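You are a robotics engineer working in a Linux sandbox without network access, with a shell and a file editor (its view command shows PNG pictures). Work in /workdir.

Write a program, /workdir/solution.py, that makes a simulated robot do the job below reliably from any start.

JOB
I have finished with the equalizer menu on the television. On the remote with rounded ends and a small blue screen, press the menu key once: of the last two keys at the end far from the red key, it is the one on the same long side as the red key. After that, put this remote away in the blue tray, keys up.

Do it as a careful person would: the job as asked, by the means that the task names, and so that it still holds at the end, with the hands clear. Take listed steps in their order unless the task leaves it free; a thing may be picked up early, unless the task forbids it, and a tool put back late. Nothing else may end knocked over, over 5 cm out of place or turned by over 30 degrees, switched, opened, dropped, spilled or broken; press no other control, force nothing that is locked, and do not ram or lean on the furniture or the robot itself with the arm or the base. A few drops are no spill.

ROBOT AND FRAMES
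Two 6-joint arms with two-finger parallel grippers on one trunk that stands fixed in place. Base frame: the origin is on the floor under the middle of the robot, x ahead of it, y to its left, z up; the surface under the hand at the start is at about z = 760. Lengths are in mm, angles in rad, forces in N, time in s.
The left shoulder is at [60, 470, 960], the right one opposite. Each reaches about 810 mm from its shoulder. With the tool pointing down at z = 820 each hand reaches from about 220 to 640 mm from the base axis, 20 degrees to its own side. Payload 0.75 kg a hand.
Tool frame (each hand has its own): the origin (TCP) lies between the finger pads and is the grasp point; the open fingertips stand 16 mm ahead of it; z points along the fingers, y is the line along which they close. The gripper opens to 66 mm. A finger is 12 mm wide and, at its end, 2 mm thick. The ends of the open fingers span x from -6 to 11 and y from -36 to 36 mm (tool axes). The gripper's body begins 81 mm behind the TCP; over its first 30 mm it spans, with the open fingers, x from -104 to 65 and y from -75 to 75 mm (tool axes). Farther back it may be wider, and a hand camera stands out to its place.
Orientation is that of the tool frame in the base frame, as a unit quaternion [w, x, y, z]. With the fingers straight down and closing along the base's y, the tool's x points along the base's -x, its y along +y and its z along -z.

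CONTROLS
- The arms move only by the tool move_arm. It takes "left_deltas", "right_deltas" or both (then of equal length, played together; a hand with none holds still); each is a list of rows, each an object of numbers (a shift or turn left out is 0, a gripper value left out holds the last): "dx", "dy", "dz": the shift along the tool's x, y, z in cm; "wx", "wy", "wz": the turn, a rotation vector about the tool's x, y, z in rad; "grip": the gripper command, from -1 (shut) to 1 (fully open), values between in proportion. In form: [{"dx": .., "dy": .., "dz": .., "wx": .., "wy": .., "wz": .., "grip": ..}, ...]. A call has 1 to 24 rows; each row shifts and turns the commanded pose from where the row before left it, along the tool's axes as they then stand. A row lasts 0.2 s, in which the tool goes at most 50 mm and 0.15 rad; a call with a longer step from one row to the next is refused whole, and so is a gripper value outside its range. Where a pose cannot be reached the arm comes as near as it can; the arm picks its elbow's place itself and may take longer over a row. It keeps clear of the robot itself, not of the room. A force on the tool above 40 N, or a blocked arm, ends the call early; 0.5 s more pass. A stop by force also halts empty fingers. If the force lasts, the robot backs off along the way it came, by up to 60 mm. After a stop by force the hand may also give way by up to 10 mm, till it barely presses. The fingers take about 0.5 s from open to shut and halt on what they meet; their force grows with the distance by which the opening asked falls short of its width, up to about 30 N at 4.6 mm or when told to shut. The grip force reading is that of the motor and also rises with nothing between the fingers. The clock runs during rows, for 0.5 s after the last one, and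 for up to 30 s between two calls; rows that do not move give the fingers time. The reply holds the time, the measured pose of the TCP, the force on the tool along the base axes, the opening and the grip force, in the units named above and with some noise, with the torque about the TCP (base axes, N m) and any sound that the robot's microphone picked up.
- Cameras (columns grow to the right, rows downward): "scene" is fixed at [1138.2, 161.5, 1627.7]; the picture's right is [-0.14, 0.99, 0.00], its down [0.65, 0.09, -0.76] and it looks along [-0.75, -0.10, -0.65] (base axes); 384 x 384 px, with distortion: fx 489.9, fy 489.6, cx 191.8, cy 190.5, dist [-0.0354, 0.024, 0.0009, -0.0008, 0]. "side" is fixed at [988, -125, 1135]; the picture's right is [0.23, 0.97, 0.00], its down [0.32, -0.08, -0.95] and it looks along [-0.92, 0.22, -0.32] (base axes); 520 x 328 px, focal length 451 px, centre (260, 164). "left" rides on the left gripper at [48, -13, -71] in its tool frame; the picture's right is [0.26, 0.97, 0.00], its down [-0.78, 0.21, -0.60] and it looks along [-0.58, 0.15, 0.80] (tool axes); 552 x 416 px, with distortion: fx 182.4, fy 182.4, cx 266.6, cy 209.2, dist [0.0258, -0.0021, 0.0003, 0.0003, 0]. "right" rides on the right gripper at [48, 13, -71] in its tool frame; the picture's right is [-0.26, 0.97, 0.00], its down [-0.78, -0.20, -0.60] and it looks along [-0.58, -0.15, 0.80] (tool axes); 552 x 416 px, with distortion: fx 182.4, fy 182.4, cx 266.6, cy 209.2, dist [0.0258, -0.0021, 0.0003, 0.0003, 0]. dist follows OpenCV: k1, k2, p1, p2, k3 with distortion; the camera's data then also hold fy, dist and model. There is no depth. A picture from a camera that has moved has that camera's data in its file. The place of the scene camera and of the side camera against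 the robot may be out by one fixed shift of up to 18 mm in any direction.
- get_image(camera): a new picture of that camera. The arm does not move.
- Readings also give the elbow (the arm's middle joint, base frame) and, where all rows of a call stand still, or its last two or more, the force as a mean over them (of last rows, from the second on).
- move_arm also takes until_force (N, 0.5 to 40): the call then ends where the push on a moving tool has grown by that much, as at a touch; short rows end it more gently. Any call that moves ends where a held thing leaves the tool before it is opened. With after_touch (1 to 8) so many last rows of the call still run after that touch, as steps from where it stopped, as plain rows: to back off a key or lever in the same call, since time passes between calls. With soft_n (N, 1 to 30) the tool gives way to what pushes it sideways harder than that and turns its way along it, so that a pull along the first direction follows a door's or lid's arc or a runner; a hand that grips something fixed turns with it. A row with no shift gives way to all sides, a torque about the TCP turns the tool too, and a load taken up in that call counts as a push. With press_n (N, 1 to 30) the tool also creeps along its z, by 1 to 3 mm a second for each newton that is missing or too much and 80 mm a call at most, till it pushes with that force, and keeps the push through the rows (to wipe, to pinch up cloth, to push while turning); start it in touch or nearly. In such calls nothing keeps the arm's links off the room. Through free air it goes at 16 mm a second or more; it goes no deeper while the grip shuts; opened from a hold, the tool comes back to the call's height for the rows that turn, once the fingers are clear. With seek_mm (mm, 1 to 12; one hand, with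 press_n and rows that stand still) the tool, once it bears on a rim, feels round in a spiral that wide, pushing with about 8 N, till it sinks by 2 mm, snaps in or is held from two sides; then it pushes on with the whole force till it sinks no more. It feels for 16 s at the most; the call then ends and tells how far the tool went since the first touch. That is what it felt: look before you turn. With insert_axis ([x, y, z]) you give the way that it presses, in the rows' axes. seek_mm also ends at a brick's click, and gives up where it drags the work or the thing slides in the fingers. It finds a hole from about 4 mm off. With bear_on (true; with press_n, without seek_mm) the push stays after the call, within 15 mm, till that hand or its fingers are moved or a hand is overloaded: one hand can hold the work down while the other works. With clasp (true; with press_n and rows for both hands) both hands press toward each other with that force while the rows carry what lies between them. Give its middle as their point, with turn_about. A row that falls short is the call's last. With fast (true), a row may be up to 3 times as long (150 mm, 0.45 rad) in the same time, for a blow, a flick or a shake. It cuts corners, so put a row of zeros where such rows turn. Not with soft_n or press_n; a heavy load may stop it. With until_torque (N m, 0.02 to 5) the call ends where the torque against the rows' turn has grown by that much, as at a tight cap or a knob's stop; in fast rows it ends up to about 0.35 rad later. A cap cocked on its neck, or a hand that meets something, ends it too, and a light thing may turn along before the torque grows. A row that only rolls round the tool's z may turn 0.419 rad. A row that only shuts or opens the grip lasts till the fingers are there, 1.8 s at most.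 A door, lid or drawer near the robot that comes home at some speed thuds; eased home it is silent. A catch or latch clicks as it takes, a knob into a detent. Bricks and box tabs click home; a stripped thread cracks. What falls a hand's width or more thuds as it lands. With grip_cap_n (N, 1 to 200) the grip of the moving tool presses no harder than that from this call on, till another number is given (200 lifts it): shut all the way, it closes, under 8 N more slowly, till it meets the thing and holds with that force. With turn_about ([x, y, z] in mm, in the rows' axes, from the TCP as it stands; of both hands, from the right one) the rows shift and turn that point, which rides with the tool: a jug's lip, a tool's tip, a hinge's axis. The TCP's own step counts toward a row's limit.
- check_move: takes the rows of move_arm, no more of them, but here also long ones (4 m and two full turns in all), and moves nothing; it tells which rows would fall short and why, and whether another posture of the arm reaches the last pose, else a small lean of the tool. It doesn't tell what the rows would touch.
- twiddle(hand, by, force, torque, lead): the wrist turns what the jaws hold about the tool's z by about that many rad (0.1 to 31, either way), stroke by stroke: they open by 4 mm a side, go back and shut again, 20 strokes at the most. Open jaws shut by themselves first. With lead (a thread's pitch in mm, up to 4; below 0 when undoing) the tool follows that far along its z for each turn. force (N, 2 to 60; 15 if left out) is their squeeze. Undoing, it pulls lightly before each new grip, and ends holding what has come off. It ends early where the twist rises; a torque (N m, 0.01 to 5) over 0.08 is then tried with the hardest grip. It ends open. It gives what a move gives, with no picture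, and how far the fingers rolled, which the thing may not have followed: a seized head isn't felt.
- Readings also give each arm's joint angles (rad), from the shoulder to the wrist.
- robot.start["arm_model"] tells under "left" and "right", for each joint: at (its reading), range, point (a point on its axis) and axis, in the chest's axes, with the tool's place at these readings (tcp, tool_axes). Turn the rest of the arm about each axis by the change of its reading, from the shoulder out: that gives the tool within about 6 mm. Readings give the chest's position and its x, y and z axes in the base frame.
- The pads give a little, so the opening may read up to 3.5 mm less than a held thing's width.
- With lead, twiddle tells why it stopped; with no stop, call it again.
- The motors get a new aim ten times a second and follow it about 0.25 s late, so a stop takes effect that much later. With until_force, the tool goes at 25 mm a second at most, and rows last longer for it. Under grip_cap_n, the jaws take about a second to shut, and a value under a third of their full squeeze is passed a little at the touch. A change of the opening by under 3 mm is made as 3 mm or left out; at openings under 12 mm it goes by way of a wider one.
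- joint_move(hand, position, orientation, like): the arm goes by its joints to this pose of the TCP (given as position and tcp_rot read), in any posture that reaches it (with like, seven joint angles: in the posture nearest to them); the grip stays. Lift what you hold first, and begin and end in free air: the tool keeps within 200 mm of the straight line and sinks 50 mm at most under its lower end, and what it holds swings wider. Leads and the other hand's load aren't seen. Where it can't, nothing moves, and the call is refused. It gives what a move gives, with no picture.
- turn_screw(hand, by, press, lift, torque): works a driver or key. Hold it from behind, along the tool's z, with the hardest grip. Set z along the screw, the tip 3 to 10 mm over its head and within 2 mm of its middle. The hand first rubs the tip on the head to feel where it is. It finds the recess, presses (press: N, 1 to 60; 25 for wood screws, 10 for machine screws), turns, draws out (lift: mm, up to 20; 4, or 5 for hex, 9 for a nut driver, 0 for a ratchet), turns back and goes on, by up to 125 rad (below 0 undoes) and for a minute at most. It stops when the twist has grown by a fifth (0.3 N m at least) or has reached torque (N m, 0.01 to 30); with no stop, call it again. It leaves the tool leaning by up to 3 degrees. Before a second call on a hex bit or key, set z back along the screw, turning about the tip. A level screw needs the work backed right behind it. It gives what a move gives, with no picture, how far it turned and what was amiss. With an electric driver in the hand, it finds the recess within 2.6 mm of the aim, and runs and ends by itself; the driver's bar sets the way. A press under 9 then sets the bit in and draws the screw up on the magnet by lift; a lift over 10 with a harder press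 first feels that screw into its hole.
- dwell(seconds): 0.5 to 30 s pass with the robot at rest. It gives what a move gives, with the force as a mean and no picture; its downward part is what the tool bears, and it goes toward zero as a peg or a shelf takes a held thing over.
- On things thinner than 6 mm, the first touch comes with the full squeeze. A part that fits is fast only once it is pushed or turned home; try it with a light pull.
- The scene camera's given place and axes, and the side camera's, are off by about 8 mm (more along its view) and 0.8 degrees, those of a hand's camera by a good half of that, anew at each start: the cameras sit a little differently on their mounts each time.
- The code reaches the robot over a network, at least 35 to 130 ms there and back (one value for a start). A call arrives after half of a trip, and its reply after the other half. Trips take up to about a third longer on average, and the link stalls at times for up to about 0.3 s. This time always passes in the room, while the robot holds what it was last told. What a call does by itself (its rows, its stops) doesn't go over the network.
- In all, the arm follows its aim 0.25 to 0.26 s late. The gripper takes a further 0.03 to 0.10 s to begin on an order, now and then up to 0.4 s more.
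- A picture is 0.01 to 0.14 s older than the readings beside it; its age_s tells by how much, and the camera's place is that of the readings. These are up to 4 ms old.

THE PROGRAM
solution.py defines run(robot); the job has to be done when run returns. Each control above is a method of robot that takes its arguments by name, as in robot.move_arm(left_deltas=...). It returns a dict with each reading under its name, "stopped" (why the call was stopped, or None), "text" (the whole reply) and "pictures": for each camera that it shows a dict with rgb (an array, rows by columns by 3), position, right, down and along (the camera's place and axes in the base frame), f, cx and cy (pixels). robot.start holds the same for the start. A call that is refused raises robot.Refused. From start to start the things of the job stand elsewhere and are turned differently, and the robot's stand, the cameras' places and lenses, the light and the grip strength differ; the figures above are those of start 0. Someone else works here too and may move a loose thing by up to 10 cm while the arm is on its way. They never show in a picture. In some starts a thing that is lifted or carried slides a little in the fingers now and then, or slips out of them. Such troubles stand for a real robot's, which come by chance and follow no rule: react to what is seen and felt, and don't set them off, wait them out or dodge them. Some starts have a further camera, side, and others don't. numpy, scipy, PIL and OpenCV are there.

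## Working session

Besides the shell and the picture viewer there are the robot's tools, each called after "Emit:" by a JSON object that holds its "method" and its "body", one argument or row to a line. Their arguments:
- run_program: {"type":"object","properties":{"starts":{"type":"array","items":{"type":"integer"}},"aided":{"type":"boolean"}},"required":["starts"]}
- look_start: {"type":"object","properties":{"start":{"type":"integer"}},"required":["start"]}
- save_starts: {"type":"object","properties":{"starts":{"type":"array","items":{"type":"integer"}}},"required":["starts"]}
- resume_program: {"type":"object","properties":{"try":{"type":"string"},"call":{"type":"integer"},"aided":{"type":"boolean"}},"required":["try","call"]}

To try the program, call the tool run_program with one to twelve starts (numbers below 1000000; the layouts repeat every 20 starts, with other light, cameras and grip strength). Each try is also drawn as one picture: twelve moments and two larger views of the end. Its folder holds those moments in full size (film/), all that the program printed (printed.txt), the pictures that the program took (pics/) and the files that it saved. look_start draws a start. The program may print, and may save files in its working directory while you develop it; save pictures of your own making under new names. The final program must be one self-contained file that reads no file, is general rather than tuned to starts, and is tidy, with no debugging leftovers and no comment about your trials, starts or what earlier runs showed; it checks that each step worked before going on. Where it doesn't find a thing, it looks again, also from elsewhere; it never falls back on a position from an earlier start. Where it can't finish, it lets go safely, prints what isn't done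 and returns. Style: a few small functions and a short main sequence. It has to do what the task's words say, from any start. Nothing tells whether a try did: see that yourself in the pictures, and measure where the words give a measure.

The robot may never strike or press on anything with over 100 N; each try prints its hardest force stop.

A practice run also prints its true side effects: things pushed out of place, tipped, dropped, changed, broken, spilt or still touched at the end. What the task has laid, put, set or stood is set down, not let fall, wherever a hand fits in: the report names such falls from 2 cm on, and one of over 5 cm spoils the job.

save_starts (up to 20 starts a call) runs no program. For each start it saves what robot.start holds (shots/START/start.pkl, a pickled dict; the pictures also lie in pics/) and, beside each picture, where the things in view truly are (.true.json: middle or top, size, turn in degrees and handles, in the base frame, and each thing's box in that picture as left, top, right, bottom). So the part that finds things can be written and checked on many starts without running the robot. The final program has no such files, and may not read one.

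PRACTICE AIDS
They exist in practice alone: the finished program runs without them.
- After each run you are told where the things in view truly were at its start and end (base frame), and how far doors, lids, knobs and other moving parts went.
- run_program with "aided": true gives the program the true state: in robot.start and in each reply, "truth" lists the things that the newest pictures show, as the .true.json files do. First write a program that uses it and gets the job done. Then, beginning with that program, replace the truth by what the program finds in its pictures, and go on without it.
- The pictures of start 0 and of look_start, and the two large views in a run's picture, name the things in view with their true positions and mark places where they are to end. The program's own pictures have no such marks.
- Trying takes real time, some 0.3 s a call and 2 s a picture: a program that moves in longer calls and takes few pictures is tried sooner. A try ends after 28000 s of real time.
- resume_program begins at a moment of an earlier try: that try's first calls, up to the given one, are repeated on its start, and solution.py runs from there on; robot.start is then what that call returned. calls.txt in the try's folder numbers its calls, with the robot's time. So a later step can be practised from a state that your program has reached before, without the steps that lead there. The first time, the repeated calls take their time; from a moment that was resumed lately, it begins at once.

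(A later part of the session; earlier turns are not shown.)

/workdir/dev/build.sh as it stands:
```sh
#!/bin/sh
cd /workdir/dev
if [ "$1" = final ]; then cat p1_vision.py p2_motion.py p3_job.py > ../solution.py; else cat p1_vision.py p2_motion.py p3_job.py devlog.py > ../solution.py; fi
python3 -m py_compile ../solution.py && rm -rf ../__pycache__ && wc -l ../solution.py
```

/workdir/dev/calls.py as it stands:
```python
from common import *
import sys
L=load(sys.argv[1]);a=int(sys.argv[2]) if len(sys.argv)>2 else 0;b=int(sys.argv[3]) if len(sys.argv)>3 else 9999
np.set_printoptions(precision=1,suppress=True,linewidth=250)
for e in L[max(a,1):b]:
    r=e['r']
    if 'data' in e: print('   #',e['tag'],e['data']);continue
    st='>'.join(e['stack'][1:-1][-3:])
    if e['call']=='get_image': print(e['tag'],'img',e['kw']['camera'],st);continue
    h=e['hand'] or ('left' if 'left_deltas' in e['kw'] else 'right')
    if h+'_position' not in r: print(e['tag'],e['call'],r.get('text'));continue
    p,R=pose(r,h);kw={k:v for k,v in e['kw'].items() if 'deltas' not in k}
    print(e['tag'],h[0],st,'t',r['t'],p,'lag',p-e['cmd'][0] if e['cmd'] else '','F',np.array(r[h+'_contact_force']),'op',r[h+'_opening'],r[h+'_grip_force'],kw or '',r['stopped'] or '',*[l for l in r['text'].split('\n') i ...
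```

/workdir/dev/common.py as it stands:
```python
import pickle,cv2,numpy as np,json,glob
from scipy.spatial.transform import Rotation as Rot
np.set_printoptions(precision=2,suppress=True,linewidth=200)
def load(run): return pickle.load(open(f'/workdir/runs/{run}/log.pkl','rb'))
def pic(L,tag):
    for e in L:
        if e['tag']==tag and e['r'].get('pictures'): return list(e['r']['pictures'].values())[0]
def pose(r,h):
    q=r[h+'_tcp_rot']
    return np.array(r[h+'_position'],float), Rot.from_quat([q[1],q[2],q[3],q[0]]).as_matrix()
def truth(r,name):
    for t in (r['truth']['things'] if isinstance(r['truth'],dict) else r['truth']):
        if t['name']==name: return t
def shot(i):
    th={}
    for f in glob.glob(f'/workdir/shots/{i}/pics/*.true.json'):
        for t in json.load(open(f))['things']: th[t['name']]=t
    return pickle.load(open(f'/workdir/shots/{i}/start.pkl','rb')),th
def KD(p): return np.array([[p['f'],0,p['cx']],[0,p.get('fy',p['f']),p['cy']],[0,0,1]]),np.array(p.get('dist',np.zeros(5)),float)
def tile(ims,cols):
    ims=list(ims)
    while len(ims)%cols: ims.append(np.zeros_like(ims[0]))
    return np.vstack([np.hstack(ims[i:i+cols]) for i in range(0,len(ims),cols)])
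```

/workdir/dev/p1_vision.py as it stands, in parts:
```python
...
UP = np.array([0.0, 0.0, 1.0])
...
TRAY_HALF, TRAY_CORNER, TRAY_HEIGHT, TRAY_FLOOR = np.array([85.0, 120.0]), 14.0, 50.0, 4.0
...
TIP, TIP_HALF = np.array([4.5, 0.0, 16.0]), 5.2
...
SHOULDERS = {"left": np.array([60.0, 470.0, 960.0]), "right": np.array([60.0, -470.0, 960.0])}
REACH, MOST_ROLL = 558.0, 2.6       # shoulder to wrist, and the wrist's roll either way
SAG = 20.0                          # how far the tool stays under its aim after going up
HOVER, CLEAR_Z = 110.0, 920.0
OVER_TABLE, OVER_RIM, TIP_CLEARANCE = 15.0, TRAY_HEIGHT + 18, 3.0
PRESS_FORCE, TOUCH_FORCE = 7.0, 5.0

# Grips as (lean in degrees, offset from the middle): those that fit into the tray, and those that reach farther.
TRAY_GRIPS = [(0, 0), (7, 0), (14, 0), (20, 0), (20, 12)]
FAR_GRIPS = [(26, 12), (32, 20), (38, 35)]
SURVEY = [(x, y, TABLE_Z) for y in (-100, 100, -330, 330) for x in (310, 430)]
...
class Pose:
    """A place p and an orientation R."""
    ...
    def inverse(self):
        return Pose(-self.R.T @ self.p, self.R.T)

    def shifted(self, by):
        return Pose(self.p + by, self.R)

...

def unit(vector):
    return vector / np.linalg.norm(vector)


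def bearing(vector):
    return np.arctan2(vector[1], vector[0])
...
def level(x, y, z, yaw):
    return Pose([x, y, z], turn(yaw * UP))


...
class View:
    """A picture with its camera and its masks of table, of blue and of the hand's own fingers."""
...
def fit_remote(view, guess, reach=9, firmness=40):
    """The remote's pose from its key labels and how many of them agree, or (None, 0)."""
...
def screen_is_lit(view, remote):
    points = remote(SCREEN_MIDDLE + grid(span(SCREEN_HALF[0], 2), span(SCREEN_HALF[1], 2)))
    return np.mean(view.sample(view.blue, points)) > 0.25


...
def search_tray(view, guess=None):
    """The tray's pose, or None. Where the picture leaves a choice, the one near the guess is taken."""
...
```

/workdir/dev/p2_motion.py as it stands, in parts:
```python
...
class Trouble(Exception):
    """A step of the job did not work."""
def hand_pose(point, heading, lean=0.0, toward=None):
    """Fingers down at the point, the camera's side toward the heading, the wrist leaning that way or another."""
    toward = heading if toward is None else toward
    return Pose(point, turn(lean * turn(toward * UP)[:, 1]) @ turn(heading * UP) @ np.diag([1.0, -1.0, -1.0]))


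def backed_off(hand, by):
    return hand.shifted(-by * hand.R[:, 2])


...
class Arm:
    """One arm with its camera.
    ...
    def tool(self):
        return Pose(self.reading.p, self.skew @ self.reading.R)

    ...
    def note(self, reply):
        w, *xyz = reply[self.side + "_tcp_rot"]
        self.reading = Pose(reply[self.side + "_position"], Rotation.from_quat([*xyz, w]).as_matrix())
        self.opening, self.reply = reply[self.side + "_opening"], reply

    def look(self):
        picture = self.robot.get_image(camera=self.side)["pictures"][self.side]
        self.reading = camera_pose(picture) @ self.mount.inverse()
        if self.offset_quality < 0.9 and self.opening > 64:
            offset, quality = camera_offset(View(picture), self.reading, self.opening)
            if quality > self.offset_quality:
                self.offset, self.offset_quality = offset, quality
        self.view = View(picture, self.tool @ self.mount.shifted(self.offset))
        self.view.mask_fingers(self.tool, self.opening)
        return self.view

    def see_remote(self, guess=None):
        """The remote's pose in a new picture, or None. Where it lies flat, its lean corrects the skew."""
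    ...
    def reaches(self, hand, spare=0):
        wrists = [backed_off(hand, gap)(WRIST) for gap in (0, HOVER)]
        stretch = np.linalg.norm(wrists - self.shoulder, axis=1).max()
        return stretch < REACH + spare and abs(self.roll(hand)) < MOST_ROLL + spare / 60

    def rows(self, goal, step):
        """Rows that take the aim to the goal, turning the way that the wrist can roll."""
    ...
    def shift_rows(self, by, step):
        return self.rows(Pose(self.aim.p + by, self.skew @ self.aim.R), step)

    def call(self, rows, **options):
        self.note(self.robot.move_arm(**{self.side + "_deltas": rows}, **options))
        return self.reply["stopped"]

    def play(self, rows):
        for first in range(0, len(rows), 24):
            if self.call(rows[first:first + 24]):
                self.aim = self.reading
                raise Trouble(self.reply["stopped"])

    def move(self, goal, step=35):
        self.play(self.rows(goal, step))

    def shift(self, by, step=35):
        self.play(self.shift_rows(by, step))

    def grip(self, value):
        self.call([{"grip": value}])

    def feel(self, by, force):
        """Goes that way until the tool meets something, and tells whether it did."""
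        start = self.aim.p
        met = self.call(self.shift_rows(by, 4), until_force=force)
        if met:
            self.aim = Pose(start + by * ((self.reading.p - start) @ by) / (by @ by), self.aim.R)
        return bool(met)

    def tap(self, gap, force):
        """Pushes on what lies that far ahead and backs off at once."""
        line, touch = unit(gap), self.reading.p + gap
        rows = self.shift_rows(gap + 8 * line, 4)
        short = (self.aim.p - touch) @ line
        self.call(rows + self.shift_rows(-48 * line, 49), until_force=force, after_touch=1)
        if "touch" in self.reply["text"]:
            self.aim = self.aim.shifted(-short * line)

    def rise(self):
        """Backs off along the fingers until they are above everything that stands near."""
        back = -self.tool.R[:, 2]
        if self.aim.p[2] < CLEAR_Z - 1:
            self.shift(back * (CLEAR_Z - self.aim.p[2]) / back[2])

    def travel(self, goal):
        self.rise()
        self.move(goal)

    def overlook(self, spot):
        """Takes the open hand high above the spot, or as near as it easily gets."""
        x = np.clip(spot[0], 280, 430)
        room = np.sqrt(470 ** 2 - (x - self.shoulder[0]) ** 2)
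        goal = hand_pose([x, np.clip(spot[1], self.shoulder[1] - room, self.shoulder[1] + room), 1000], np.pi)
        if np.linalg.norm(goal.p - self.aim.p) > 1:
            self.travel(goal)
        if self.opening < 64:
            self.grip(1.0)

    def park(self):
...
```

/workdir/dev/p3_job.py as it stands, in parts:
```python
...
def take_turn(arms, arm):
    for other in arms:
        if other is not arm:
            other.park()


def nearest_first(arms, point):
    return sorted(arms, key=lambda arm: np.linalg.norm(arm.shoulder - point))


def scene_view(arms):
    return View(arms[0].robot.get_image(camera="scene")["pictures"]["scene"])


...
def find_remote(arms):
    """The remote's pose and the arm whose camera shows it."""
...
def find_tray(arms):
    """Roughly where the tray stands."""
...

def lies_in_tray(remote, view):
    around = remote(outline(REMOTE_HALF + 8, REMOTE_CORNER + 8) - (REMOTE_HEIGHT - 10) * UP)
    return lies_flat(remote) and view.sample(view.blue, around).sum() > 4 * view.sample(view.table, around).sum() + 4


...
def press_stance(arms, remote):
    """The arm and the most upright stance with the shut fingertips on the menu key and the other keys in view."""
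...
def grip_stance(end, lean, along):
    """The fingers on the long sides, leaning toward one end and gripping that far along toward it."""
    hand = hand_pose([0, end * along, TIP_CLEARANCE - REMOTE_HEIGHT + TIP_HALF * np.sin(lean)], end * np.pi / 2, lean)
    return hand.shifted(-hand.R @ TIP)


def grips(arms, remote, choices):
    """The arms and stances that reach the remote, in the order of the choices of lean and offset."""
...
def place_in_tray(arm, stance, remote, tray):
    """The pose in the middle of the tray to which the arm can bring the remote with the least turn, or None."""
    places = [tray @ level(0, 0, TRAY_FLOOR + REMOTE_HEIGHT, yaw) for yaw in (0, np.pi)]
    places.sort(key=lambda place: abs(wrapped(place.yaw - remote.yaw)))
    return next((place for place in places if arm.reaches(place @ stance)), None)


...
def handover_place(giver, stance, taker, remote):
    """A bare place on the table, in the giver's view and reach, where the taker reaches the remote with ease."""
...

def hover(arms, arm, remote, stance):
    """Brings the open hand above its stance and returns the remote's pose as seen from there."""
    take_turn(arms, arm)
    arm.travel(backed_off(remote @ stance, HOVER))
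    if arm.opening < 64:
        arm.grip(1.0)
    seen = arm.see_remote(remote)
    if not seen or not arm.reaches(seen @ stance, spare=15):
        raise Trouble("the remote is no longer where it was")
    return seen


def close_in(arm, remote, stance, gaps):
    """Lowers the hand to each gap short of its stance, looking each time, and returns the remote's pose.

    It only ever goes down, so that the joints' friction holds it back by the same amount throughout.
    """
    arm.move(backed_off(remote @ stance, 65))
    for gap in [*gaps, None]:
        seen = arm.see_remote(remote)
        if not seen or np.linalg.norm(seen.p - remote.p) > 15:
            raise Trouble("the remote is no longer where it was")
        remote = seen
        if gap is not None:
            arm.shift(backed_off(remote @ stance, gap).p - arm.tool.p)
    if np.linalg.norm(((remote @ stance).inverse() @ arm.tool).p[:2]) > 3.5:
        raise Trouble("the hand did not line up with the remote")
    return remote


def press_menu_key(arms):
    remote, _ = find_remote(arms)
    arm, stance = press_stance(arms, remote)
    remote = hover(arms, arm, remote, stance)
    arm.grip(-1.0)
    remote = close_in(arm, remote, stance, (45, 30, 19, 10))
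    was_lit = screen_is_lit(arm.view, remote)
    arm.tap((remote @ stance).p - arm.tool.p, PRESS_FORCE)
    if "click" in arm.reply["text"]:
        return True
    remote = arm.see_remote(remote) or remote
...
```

View /workdir/runs/008_start6/film.png

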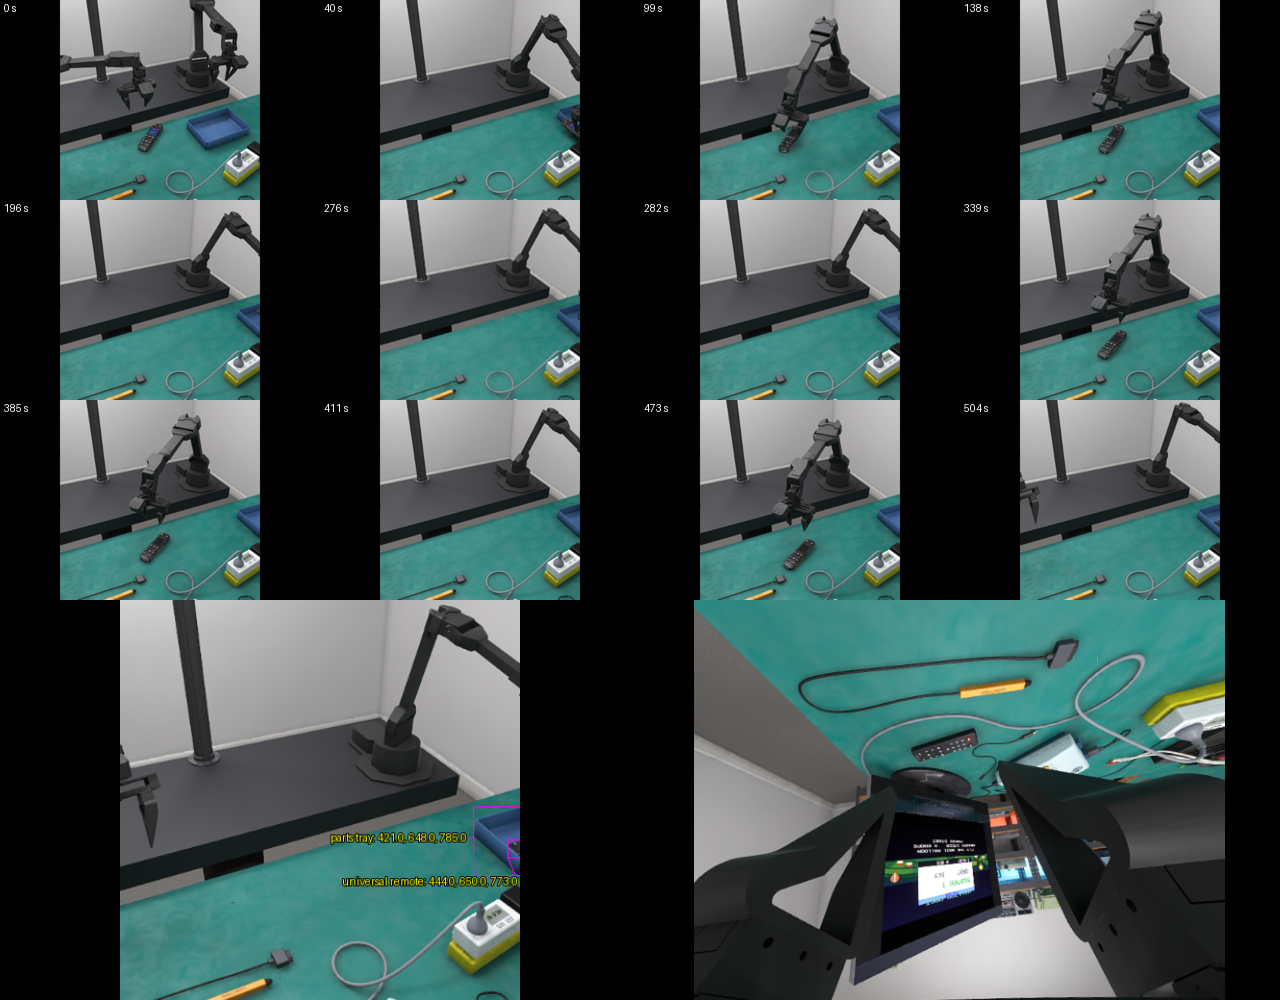

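```bash
cd /workdir/dev; python3 calls.py 008_start0 | cut -c1-170 | grep -v img; cat > pics.py <<'E'
from common import *
import sys
# pics.py cols run:tags|substring ...
ims=[]
for a in sys.argv[2:]:
    run,sel=a.split(':');L=load(run)
    for e in L[1:]:
        if e['r'].get('pictures') and any(s==e['tag'] or s in e['stack'] or (s=='tv' and not e['stack']) for s in sel.split(',')):
            im=cv2.resize(list(e['r']['pictures'].values())[0]['rgb'][:,:,::-1].copy(),(552,416))
            cv2.putText(im,run+' '+e['tag']+' '+'>'.join(e['stack'][-3:-1]),(5,410),0,0.5,(0,255,255),1);ims.append(im)
cv2.imwrite('z.png',tile(ims,int(sys.argv[1])))
E
python3 pics.py 3 008_start0:stance_now,hand_over 008_start6:33,67,69
```

```text
3 l travel>move>play t 4.5 [332.3 326.1 999.1] lag [ 2.3 -2.9 -0.9] F [11.8 -7.   3.5] op 66.0 0.2  
4 r travel>move>play t 8.1 [ 387.9 -141.2  905.5] lag [-4.1 -1.   2.2] F [-12.4 -10.8  -0.6] op 66.0 0.1  
6 r persist>press_menu_key>grip t 9.9 [ 390.1 -140.6  905.1] lag [-1.9 -0.4  1.8] F [ -9.7 -10.3  -0.1] op 0.0 23.5  
7 r close_in>move>play t 10.8 [ 389.6 -134.6  866.4] lag [ 1.7 -0.6  5.5] F [3.1 2.6 5.9] op 0.0 23.6  
9 r close_in>shift>play t 11.8 [ 391.4 -131.8  842.4] lag [3.  1.6 6.6] F [3.5 2.4 5.7] op 0.0 22.8  
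11 r close_in>shift>play t 12.9 [ 390.2 -133.2  826. ] lag [2.9 2.1 6.2] F [3.3 2.4 5.6] op 0.0 23.4  
13 r close_in>shift>play t 13.8 [ 390.2 -132.7  815.2] lag [2.4 3.4 6.1] F [2.2 2.6 5.2] op 0.0 23.8  
15 r close_in>shift>play t 14.8 [ 390.6 -132.5  806.6] lag [2.6 4.7 5.6] F [2.5 3.3 5.7] op 0.0 23.4  
17 r persist>press_menu_key>tap t 16.8 [ 389.9 -133.5  796.1] lag [  3.4  -0.1 -34.7] F [-1.6  0.2  2.2] op 0.0 23.7 {'until_force': 7.0, 'after_touch': 1} stopped in row
21 r rise>shift>play t 20.5 [ 384.6 -139.5  871.6] lag [  0.   -5.5 -48.4] F [-1.3 -1.3 -8.3] op 0.0 24.1  
22 r travel>move>play t 24.2 [ 429.8 -181.4  952. ] lag [ -0.2  -1.2 -48. ] F [-2.7 -0.9 -8. ] op 0.0 23.6  
23 r lookouts>overlook>grip t 26.2 [ 429.5 -181.8  952.4] lag [ -0.5  -1.6 -47.6] F [-2.6 -1.4 -1.5] op 66.0 0.1  
26 r travel>move>play t 28.6 [ 362.1 -115.4  956.2] lag [  3.1  -8.  -43.8] F [-2.7 -4.2 -8. ] op 66.0 0.1  
28 r travel>move>play t 32.1 [421.  -71.  860.4] lag [  0.8  -1.2 -28.7] F [-16.4 -17.8  -1.4] op 66.0 0.1  
30 r close_in>move>play t 33.7 [425.8 -66.2 818.4] lag [  4.5   0.2 -26.1] F [3.7 5.2 4.7] op 66.0 0.1  
32 r close_in>shift>play t 35.0 [420.4 -72.3 809.8] lag [  4.6  -3.8 -41.2] F [13.4 13.1 -1.7] op 66.0 0.1  
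34 r close_in>shift>play t 36.0 [418.2 -69.6 809.9] lag [  2.7  -4.7 -39.3] F [-7.4 -9.  -0.4] op 66.0 0.1  
36 r pick_up>shift>play t 37.3 [420.2 -66.2 789.3] lag [  2.2  -2.5 -30.1] F [-13.4 -16.4   3. ] op 66.0 0.0  
37 r hand_over>pick_up>grip t 38.7 [420.8 -65.8 789.3] lag [  2.8  -2.1 -30.1] F [-10.  -12.1   3.8] op 49.5 29.7  
38 r pick_up>move>play t 39.5 [421.7 -64.5 789.2] lag [  1.4   2.  -26. ] F [-1.8  0.4  8. ] op 49.5 30.1  
39 r hand_over>move>play t 41.2 [351.4 -61.  789.5] lag [ 14.9  -1.5 -24.6] F [12.   9.1  7.2] op 49.5 29.8  
41 r set_down>move>play t 42.3 [351.3 -57.7 787.4] lag [ 14.9  -0.3 -12.3] F [ 8.2  3.1 20.7] op 49.5 30.6  
42 r hand_over>set_down>feel t 43.5 [351.3 -55.1 786.8] lag [14.9  2.3 -5.2] F [ 2.9  3.3 -0.9] op 49.5 29.7 {'until_force': 5.0} stopped in row 2 (right hand): the force
43 r hand_over>set_down>grip t 45.2 [351.3 -55.1 786.9] lag [14.9  2.3  0.1] F [-0.5 -1.3 -0.3] op 65.5 0.1  
44 r rise>shift>play t 46.6 [338.2 -73.4 908.2] lag [  9.5  -6.9 -11.8] F [-0.5 -1.7 -7.8] op 65.5 0.0  
47 r travel>move>play t 50.5 [ 337.2 -334.1  987.4] lag [  7.2  -5.1 -12.6] F [12.4  7.2  1.3] op 65.5 0.2  
48 l travel>move>play t 54.2 [359.2 -21.3 887.8] lag [3.2 1.7 1.8] F [-10.7  17.   -0.9] op 66.0 0.0  
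50 l close_in>move>play t 55.5 [357.9 -34.4 844.5] lag [ 4.4 -0.1  5.4] F [0.  2.3 4.2] op 66.0 0.1  
52 l close_in>shift>play t 56.5 [352.  -40.6 821.1] lag [ 6.4 -0.1  6.4] F [ 2.4 -1.6  5. ] op 66.0 0.0  
54 l close_in>shift>play t 57.5 [346.1 -44.4 800.4] lag [2.8 1.8 0.8] F [-9.5 16.1  3.6] op 66.0 0.0  
56 l persist>let_go>grip t 58.5 [346.2 -44.8 800.1] lag [2.9 1.4 0.5] F [-9.3 15.1  4.2] op 66.0 0.0  
57 l rise>shift>play t 59.8 [348.   -4.1 902.9] lag [  0.4  -1.4 -17.1] F [ 10.6 -17.7  -2. ] op 66.0 0.0  
58 l persist>let_go>grip t 60.6 [348.1  -3.2 902.8] lag [  0.5  -0.5 -17.2] F [ 12.1 -18.2  -3.2] op 66.0 0.0  
59 r persist>let_go>grip t 61.4 [ 335.8 -335.8  986.8] lag [  5.8  -6.8 -13.2] F [ 6.8  3.8 -1.1] op 65.5 0.0  
60 r persist>let_go>grip t 62.1 [ 335.7 -335.9  986.8] lag [  5.7  -6.9 -13.2] F [ 6.3  3.5 -1. ] op 65.5 0.1  
63 l travel>move>play t 64.2 [356.6 -14.2 884.6] lag [1.5 3.3 2.5] F [-10.2  16.    0.2] op 66.0 0.1  
65 l close_in>move>play t 65.4 [355.9 -30.5 842. ] lag [2.3 3.7 2.6] F [-10.8  16.    3. ] op 66.0 0.1  
67 l close_in>shift>play t 66.5 [349.5 -40.2 820.9] lag [0.7 4.2 2.2] F [-10.7  16.2   3.2] op 66.0 0.1  
69 l close_in>shift>play t 67.5 [350.3 -47.4 805.3] lag [1.5 3.5 1.9] F [-10.3  16.2   3.7] op 66.0 0.0  
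71 l pick_up>shift>play t 68.7 [349.9 -55.7 780.6] lag [2.5 3.3 2.2] F [-9.9 18.   4.4] op 66.0 0.0  
72 l carry_to_tray>pick_up>grip t 70.2 [350.3 -57.5 780.7] lag [2.9 1.5 2.3] F [-10.   16.4   3.5] op 49.5 29.9  
73 l pick_up>move>play t 71.7 [347.2 -52.  836.2] lag [ -2.9   3.5 -31.5] F [  0.4  -1.1 -10.3] op 49.5 30.1  
74 l carry_to_tray>move>play t 74.5 [394.4 197.5 856.6] lag [ -0.8   0.2 -12.8] F [13.6 -8.6 -6.3] op 49.5 30.4  
76 l carry_to_tray>move>play t 75.7 [380.8 190.8 857.4] lag [  0.5   2.8 -12.1] F [14.5 -8.8 -6.9] op 49.5 30.2  
78 l set_down>move>play t 77.8 [383.7 185.9 803.5] lag [ 4.2 -0.8  6.2] F [ 2.2 -0.4  4.4] op 49.5 30.2  
79 l carry_to_tray>set_down>feel t 79.7 [382.2 184.8 785.7] lag [ 2.7 -1.9 14.7] F [-3.2  0.8 -1.7] op 49.5 29.9 {'until_force': 5.0} stopped in row 7 (left hand): the fo
80 l carry_to_tray>set_down>grip t 80.7 [382.5 185.6 785.4] lag [ 3.  -1.1 -0.3] F [-2.7  1.2 -0.1] op 66.0 0.0  
81 l rise>shift>play t 82.2 [376.3 235.2 911. ] lag [-0.6 -0.1 -9. ] F [-0.7 -0.8 -9.5] op 66.0 0.0  
83 r move>play t 84.7 [ 384.6 -270.4 1026.4] lag [  4.6 -10.4 -13.6] F [10.8  8.9  4.1] op 65.5 0.0  
```

View /workdir/dev/z.png

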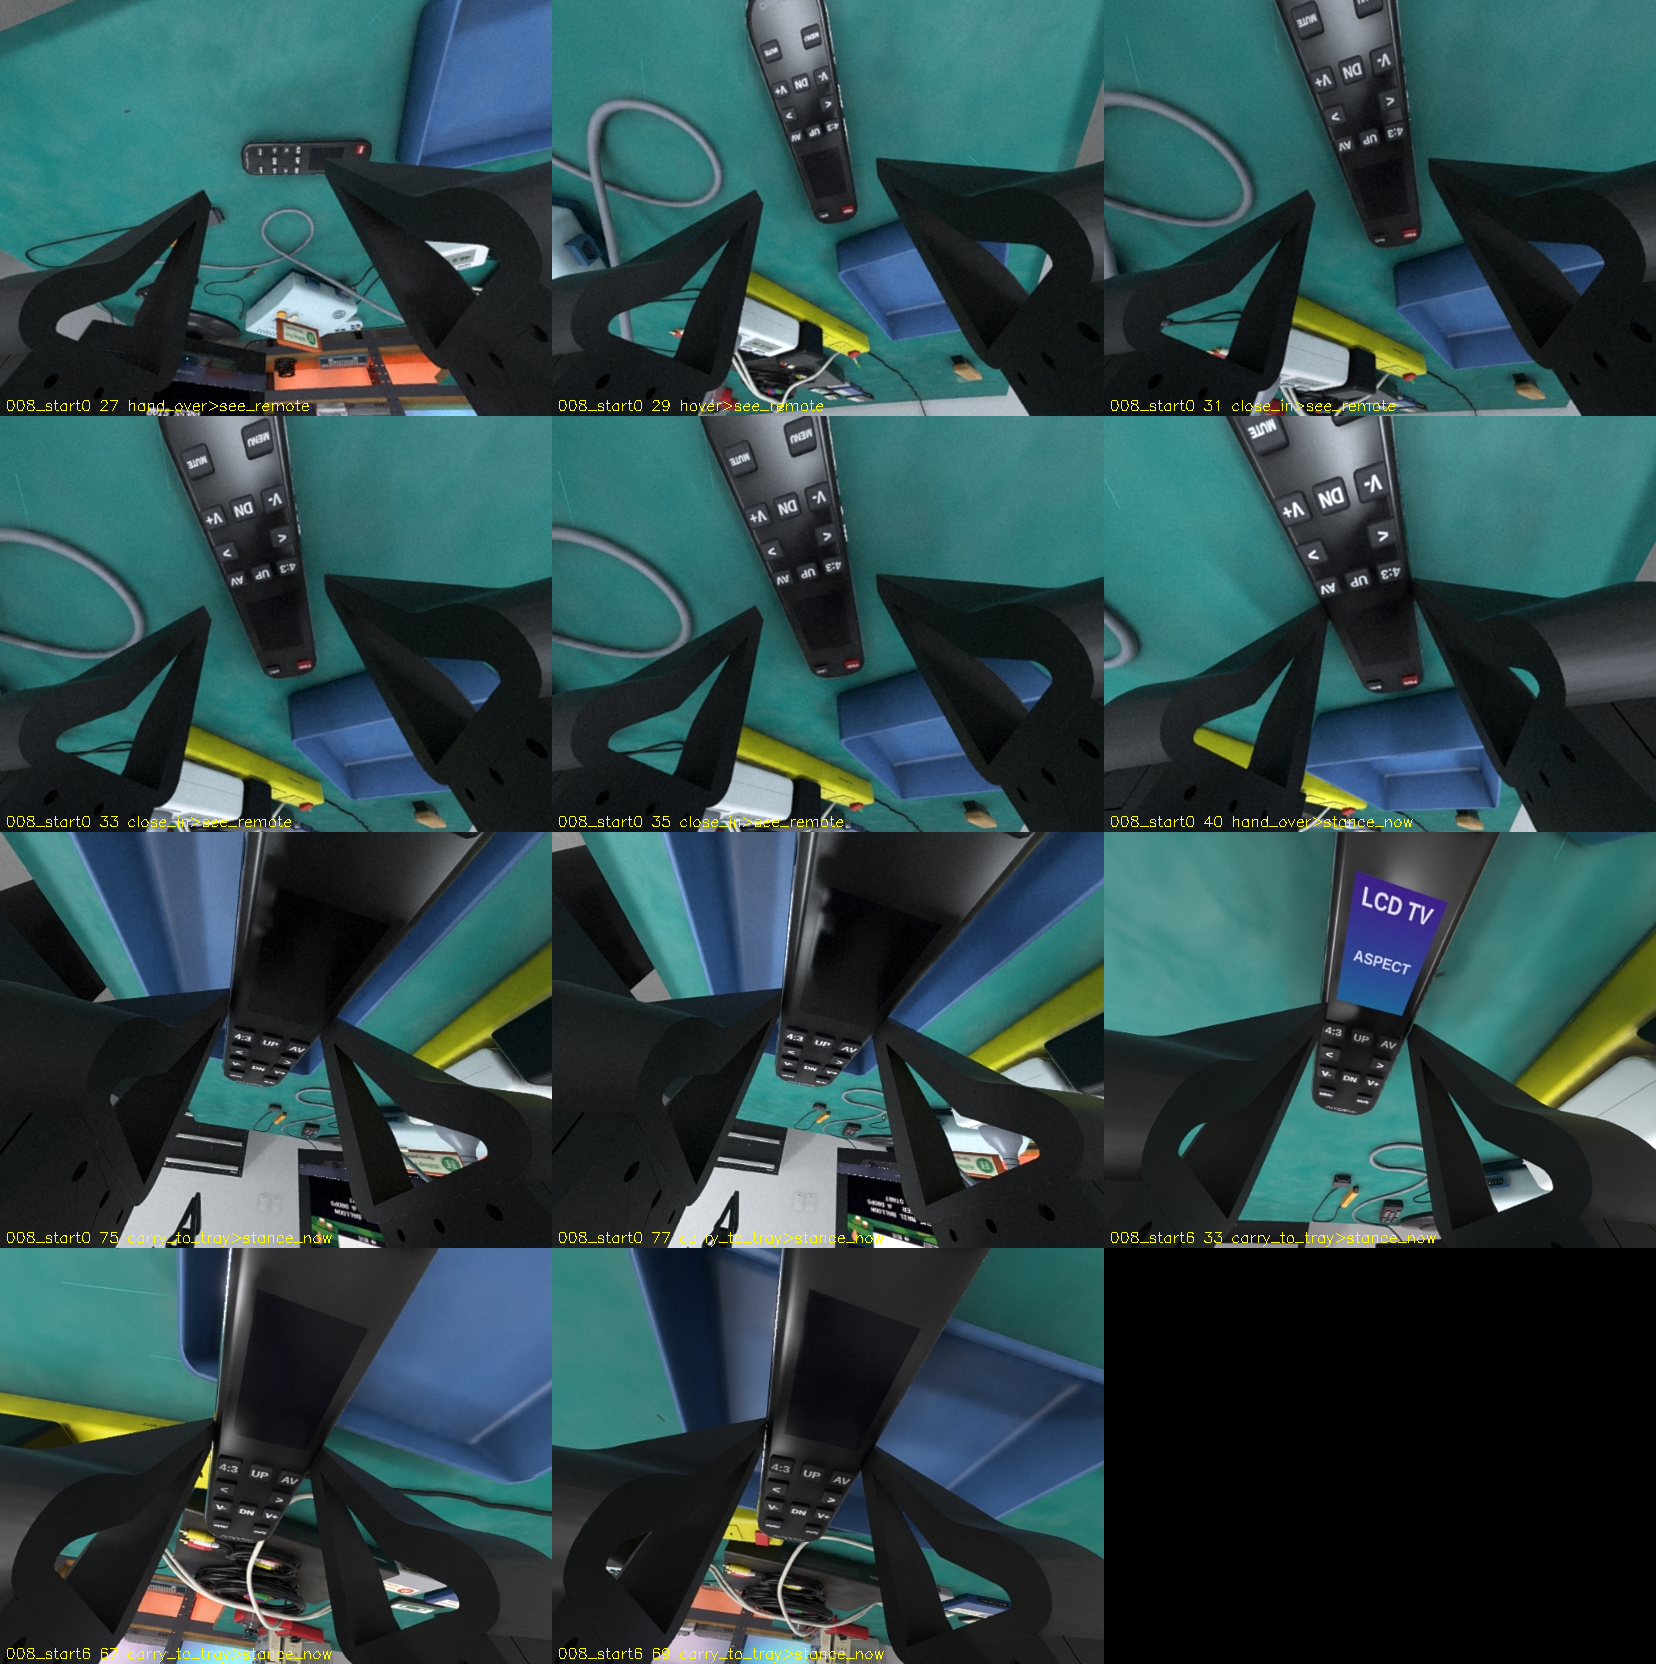

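```bash
cd /workdir/dev; python3 - <<'E'
s=open('p2_motion.py').read()
a=s.index('    def call(self');b=s.index('    def rise(self')
s=s[:a]+'''    def call(self, rows, **options):
        """Plays the rows and tells why they were stopped, or None."""
        self.note(self.robot.move_arm(**{self.side + "_deltas": rows}, **options))
        if self.reply["stopped"]:
            self.aim = self.reading
        return self.reply["stopped"]

    def play(self, rows):
        for first in range(0, len(rows), 24):
            if reason := self.call(rows[first:first + 24]):
                raise Trouble(reason)

    def move(self, goal, step=35):
        self.play(self.rows(goal, step))

    def shift(self, by, step=35):
        self.play(self.shift_rows(by, step))

    def steer(self, goal):
        """Moves to the goal and makes up for the sag until the readings show its height."""
        for _ in range(4):
            self.move(Pose([*goal.p[:2], self.aim.p[2] + goal.p[2] - self.tool.p[2]], goal.R), 25)
            if self.tool.p[2] > goal.p[2] - 4:
                return
        raise Trouble("the hand does not come up")

    def grip(self, value):
        self.call([{"grip": value}])

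    def feel_down(self, by):
        """Goes down until the tool meets something."""
        aim = self.aim
        if self.call(self.shift_rows(-min(by, 115) * UP, 5), until_force=TOUCH_FORCE):
            self.aim = Pose([*aim.p[:2], self.reading.p[2]], aim.R)

    def tap(self, gap):
        """Pushes briefly on what lies that far ahead, and tells whether it clicked."""
        line = gap / np.linalg.norm(gap)
        self.call(self.shift_rows(gap + PRESS_DEPTH * line, 4) + [{"dz": 0.0}] + self.shift_rows(-48 * line, 49))
        return "click" in self.reply["text"]

'''+s[b:]
s=s.replace('''    def travel(self, goal):
        self.rise()
''','''    def withdraw(self):
        """Takes the hand up and open. Shut fingers open only up there, where they touch nothing."""
        if 10 < self.opening < 64:
            self.grip(1.0)
        self.rise()
        if self.opening < 64:
            self.grip(1.0)

    def travel(self, goal):
        self.withdraw()
''').replace('''            self.travel(goal)
        if self.opening < 64:
            self.grip(1.0)
''','''            self.travel(goal)
''')
a=s.index('    def rise(self');b=s.index('    def travel(self')
s=s[:a]+'''    def withdraw(self):
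        """Lets go and backs off along the fingers. Shut fingers open only up there, where they touch nothing."""
        if 10 < self.opening < OPEN:
            self.grip(1.0)
        if self.aim.p[2] < CLEAR_Z - 1:
            self.shift(self.tool.R[:, 2] * (CLEAR_Z - self.aim.p[2]) / self.tool.R[2, 2])
        if self.opening < OPEN:
            self.grip(1.0)

'''+s[b:]
s=s.replace("self.opening > 64","self.opening > OPEN")
open('p2_motion.py','w').write(s)

s=open('p1_vision.py').read()
s=s.replace('''SAG = 20.0                          # how far the tool stays under its aim after going up
''','''SLACK = 28.0                        # how far the aim goes before the tool turns from up to down
OPEN = 64.0
''').replace("OVER_TABLE, OVER_RIM, TIP_CLEARANCE = 15.0,","OVER_TABLE, OVER_RIM, TIP_CLEARANCE = 20.0,").replace("PRESS_FORCE, TOUCH_FORCE = 7.0, 5.0","PRESS_DEPTH, TOUCH_FORCE = 6.0, 6.5")
s=s.replace('''def unit(vector):
    return vector / np.linalg.norm(vector)


''','')
s=s.replace("TRAY_GRIPS = [(0, 0), (7, 0), (14, 0), (20, 0), (20, 12)]\nFAR_GRIPS = [(26, 12), (32, 20), (38, 35)]","GRIP_Y = 8.0\nTRAY_GRIPS = [(0, 0), (7, 0), (14, 0), (20, 0), (20, 8)]\nFAR_GRIPS = [(26, 8), (32, 8), (38, 8), (38, 30)]")
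open('p1_vision.py','w').write(s)

s=open('p3_job.py').read()
s=s.replace("hand_pose([0, end * along, TIP","hand_pose([0, GRIP_Y + end * along, TIP")
s=s.replace('''def scene_view(arms):
    return View(arms[0].robot.get_image(camera="scene")["pictures"]["scene"])
''','''def scene_view(arms):
    return View(arms[0].robot.get_image(camera="scene")["pictures"]["scene"])
''')
s=s.replace('''def lies_in_tray(''','''def measure_tray(arms, arm, remote, guess):
    """The tray's pose as this arm sees it from above, after the remote has shown it what is level."""
    take_turn(arms, arm)
    for spot in (remote.p, guess.p):
        arm.overlook(spot)
        arm.see_remote(remote)
    tray = search_tray(arm.view, guess)
    if not tray:
        raise Trouble("the tray is no longer where it was")
    return tray


def lies_in_tray(''')
a=s.index('def hover(')
s=s[:a]+'''def hover(arms, arm, remote, stance):
    """Brings the open hand above its stance and returns the remote's pose as seen from there."""
    take_turn(arms, arm)
    arm.travel(backed_off(remote @ stance, HOVER))
    seen = arm.see_remote(remote)
    if not seen or not arm.reaches(seen @ stance, spare=15):
        raise Trouble("the remote is no longer where it was")
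    return seen


def close_in(arm, remote, stance, last_gap, within):
    """Lowers the hand to the last gap short of its stance, looking at each step, and returns the remote's pose.

    It only ever goes down, so that the joints' friction holds it back by the same amount throughout.
    """
    arm.move(backed_off(remote @ stance, 65))
    for _ in range(8):
        seen = arm.see_remote(remote)
        if not seen or np.linalg.norm(seen.p - remote.p) > 15:
            raise Trouble("the remote is no longer where it was")
        remote = seen
        *aside, ahead = ((remote @ stance).inverse() @ arm.tool).p
        if -ahead < last_gap + 3:
            if np.all(np.abs(aside) < within):
                return remote
            break
        arm.shift(backed_off(remote @ stance, max(-0.63 * ahead, last_gap)).p - arm.tool.p)
    raise Trouble("the hand did not line up with the remote")


def press_menu_key(arms):
    remote, _ = find_remote(arms)
    arm, stance = press_stance(arms, remote)
    remote = hover(arms, arm, remote, stance)
    arm.grip(-1.0)
    remote = close_in(arm, remote, stance, 10, within=(3, 3))
    was_lit = screen_is_lit(arm.view, remote)
    if not arm.tap((remote @ stance).p - arm.tool.p):
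        remote = arm.see_remote(remote) or remote
        if was_lit or not screen_is_lit(arm.view, remote):
            raise Trouble("the menu key did not click and the screen did not light up")
    return True


def pick_up(arms, arm, remote, stance, height):
    hand = close_in(arm, hover(arms, arm, remote, stance), stance, 19, within=(8, 4)) @ stance
    for _ in range(2):
        if arm.tool.p[2] > hand.p[2] + 2.5:
            arm.shift(hand.p - arm.tool.p, 12)
    if arm.tool.p[2] > hand.p[2] + 4:
        raise Trouble("the fingers did not get down beside the remote")
    arm.grip(-1.0)
    if not arm.holding:
        raise Trouble("the fingers did not close on the remote")
    arm.picked_at = hand
    arm.steer(hand.shifted(height * UP))


def stance_now(arm, stance):
    """The stance as it is now, since the remote may slide in the fingers."""
    if not arm.holding:
        raise Trouble("the remote slipped out of the fingers")
    remote, _ = fit_remote(arm.look(), arm.tool @ stance.inverse(), reach=18, firmness=15)
    return remote.inverse() @ arm.tool if remote else stance


def set_down(arm, hand):
    """Lowers the held remote until it rests, with the hand at this pose, and lets go."""
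    arm.move(Pose([*hand.p[:2], arm.aim.p[2] - SLACK], hand.R), 15)
    for _ in range(3):
        arm.feel_down(arm.tool.p[2] - hand.p[2] + 12)
        if not arm.holding:
            raise Trouble("the remote slipped out of the fingers")
        if arm.tool.p[2] < hand.p[2] + 6:
            return arm.withdraw()
    raise Trouble("something is under the remote")


def carry_to_tray(arms, arm, remote, stance, guess):
    """Lays the remote in the tray. The scene camera shows whether the tray is moved on the way."""
    tray = measure_tray(arms, arm, remote, guess)
    before = search_tray(scene_view(arms), guess)
    pick_up(arms, arm, remote, stance, OVER_RIM)
    for _ in range(3):
        stance = stance_now(arm, stance)
        place = place_in_tray(arm, stance, arm.tool @ stance.inverse(), tray)
        if not place:
            break
        arm.steer((place @ stance).shifted((OVER_RIM - TRAY_FLOOR) * UP))
        now = before and search_tray(scene_view(arms), before)
        if not now or np.linalg.norm(now.p - before.p) < 10:
            return set_down(arm, place @ stance_now(arm, stance))
        tray, before = tray @ before.inverse() @ now, now
    raise Trouble("the hand does not get over the tray")


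def hand_over(arms, giver, taker, remote):
    """Moves the remote low over the table to where the taker reaches it."""
    take_turn(arms, giver)
    giver.overlook([(remote.p[0] + 2 * 330) / 3, 0])
    remote = giver.see_remote(remote) or remote
    for _, stance in grips([giver], remote, TRAY_GRIPS + FAR_GRIPS):
        place = handover_place(giver, stance, taker, remote)
        pick_up(arms, giver, remote, stance, OVER_TABLE)
        giver.steer((place @ stance).shifted(OVER_TABLE * UP))
        return set_down(giver, place @ stance_now(giver, stance))
    raise Trouble("the remote is out of reach")


def put_away(arms):
    """Tells whether the remote lies in the tray; if it does not, takes it there or a part of the way."""
    for arm in arms:
        arm.withdraw()
    remote, arm = find_remote(arms)
    if lies_in_tray(remote, arm.view):
        return True
    tray = find_tray(arms)
    for arm, stance in grips(arms, remote, TRAY_GRIPS):
        if place_in_tray(arm, stance, remote, tray):
            return carry_to_tray(arms, arm, remote, stance, tray)
    for giver, _ in grips(arms, remote, TRAY_GRIPS + FAR_GRIPS):
        return hand_over(arms, giver, nearest_first(arms, tray.p)[0], remote)
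    raise Trouble("the remote is out of reach")


def let_go(arm):
    """Puts what the hand holds back where it came from, and takes the open hand up."""
    if arm.holding:
        above = arm.picked_at.shifted(OVER_RIM * UP)
        arm.steer(Pose([*arm.tool.p[:2], above.p[2]], arm.tool.R))
        arm.steer(above)
        set_down(arm, arm.picked_at)
    arm.withdraw()


def persist(step, arms, tries):
    """Repeats the step until it tells that it is done."""
    for _ in range(tries):
        try:
            if step(arms):
                return True
        except Trouble as trouble:
            print("Trying again:", trouble)
            for arm in arms:
                with contextlib.suppress(Trouble):
                    let_go(arm)
    return False


def run(robot):
    arms = [Arm(robot, side) for side in SHOULDERS]
    if not persist(press_menu_key, arms, 6):
        print("Not done: the menu key is not pressed and the remote is not put away.")
    elif not persist(put_away, arms, 10):
        print("Not done: the menu key is pressed, but the remote does not lie in the tray.")
    else:
        print("Done: the menu key is pressed once and the remote lies in the tray.")
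'''
open('p3_job.py','w').write(s)
E
./build.sh
```

```text
877 ../solution.py
```

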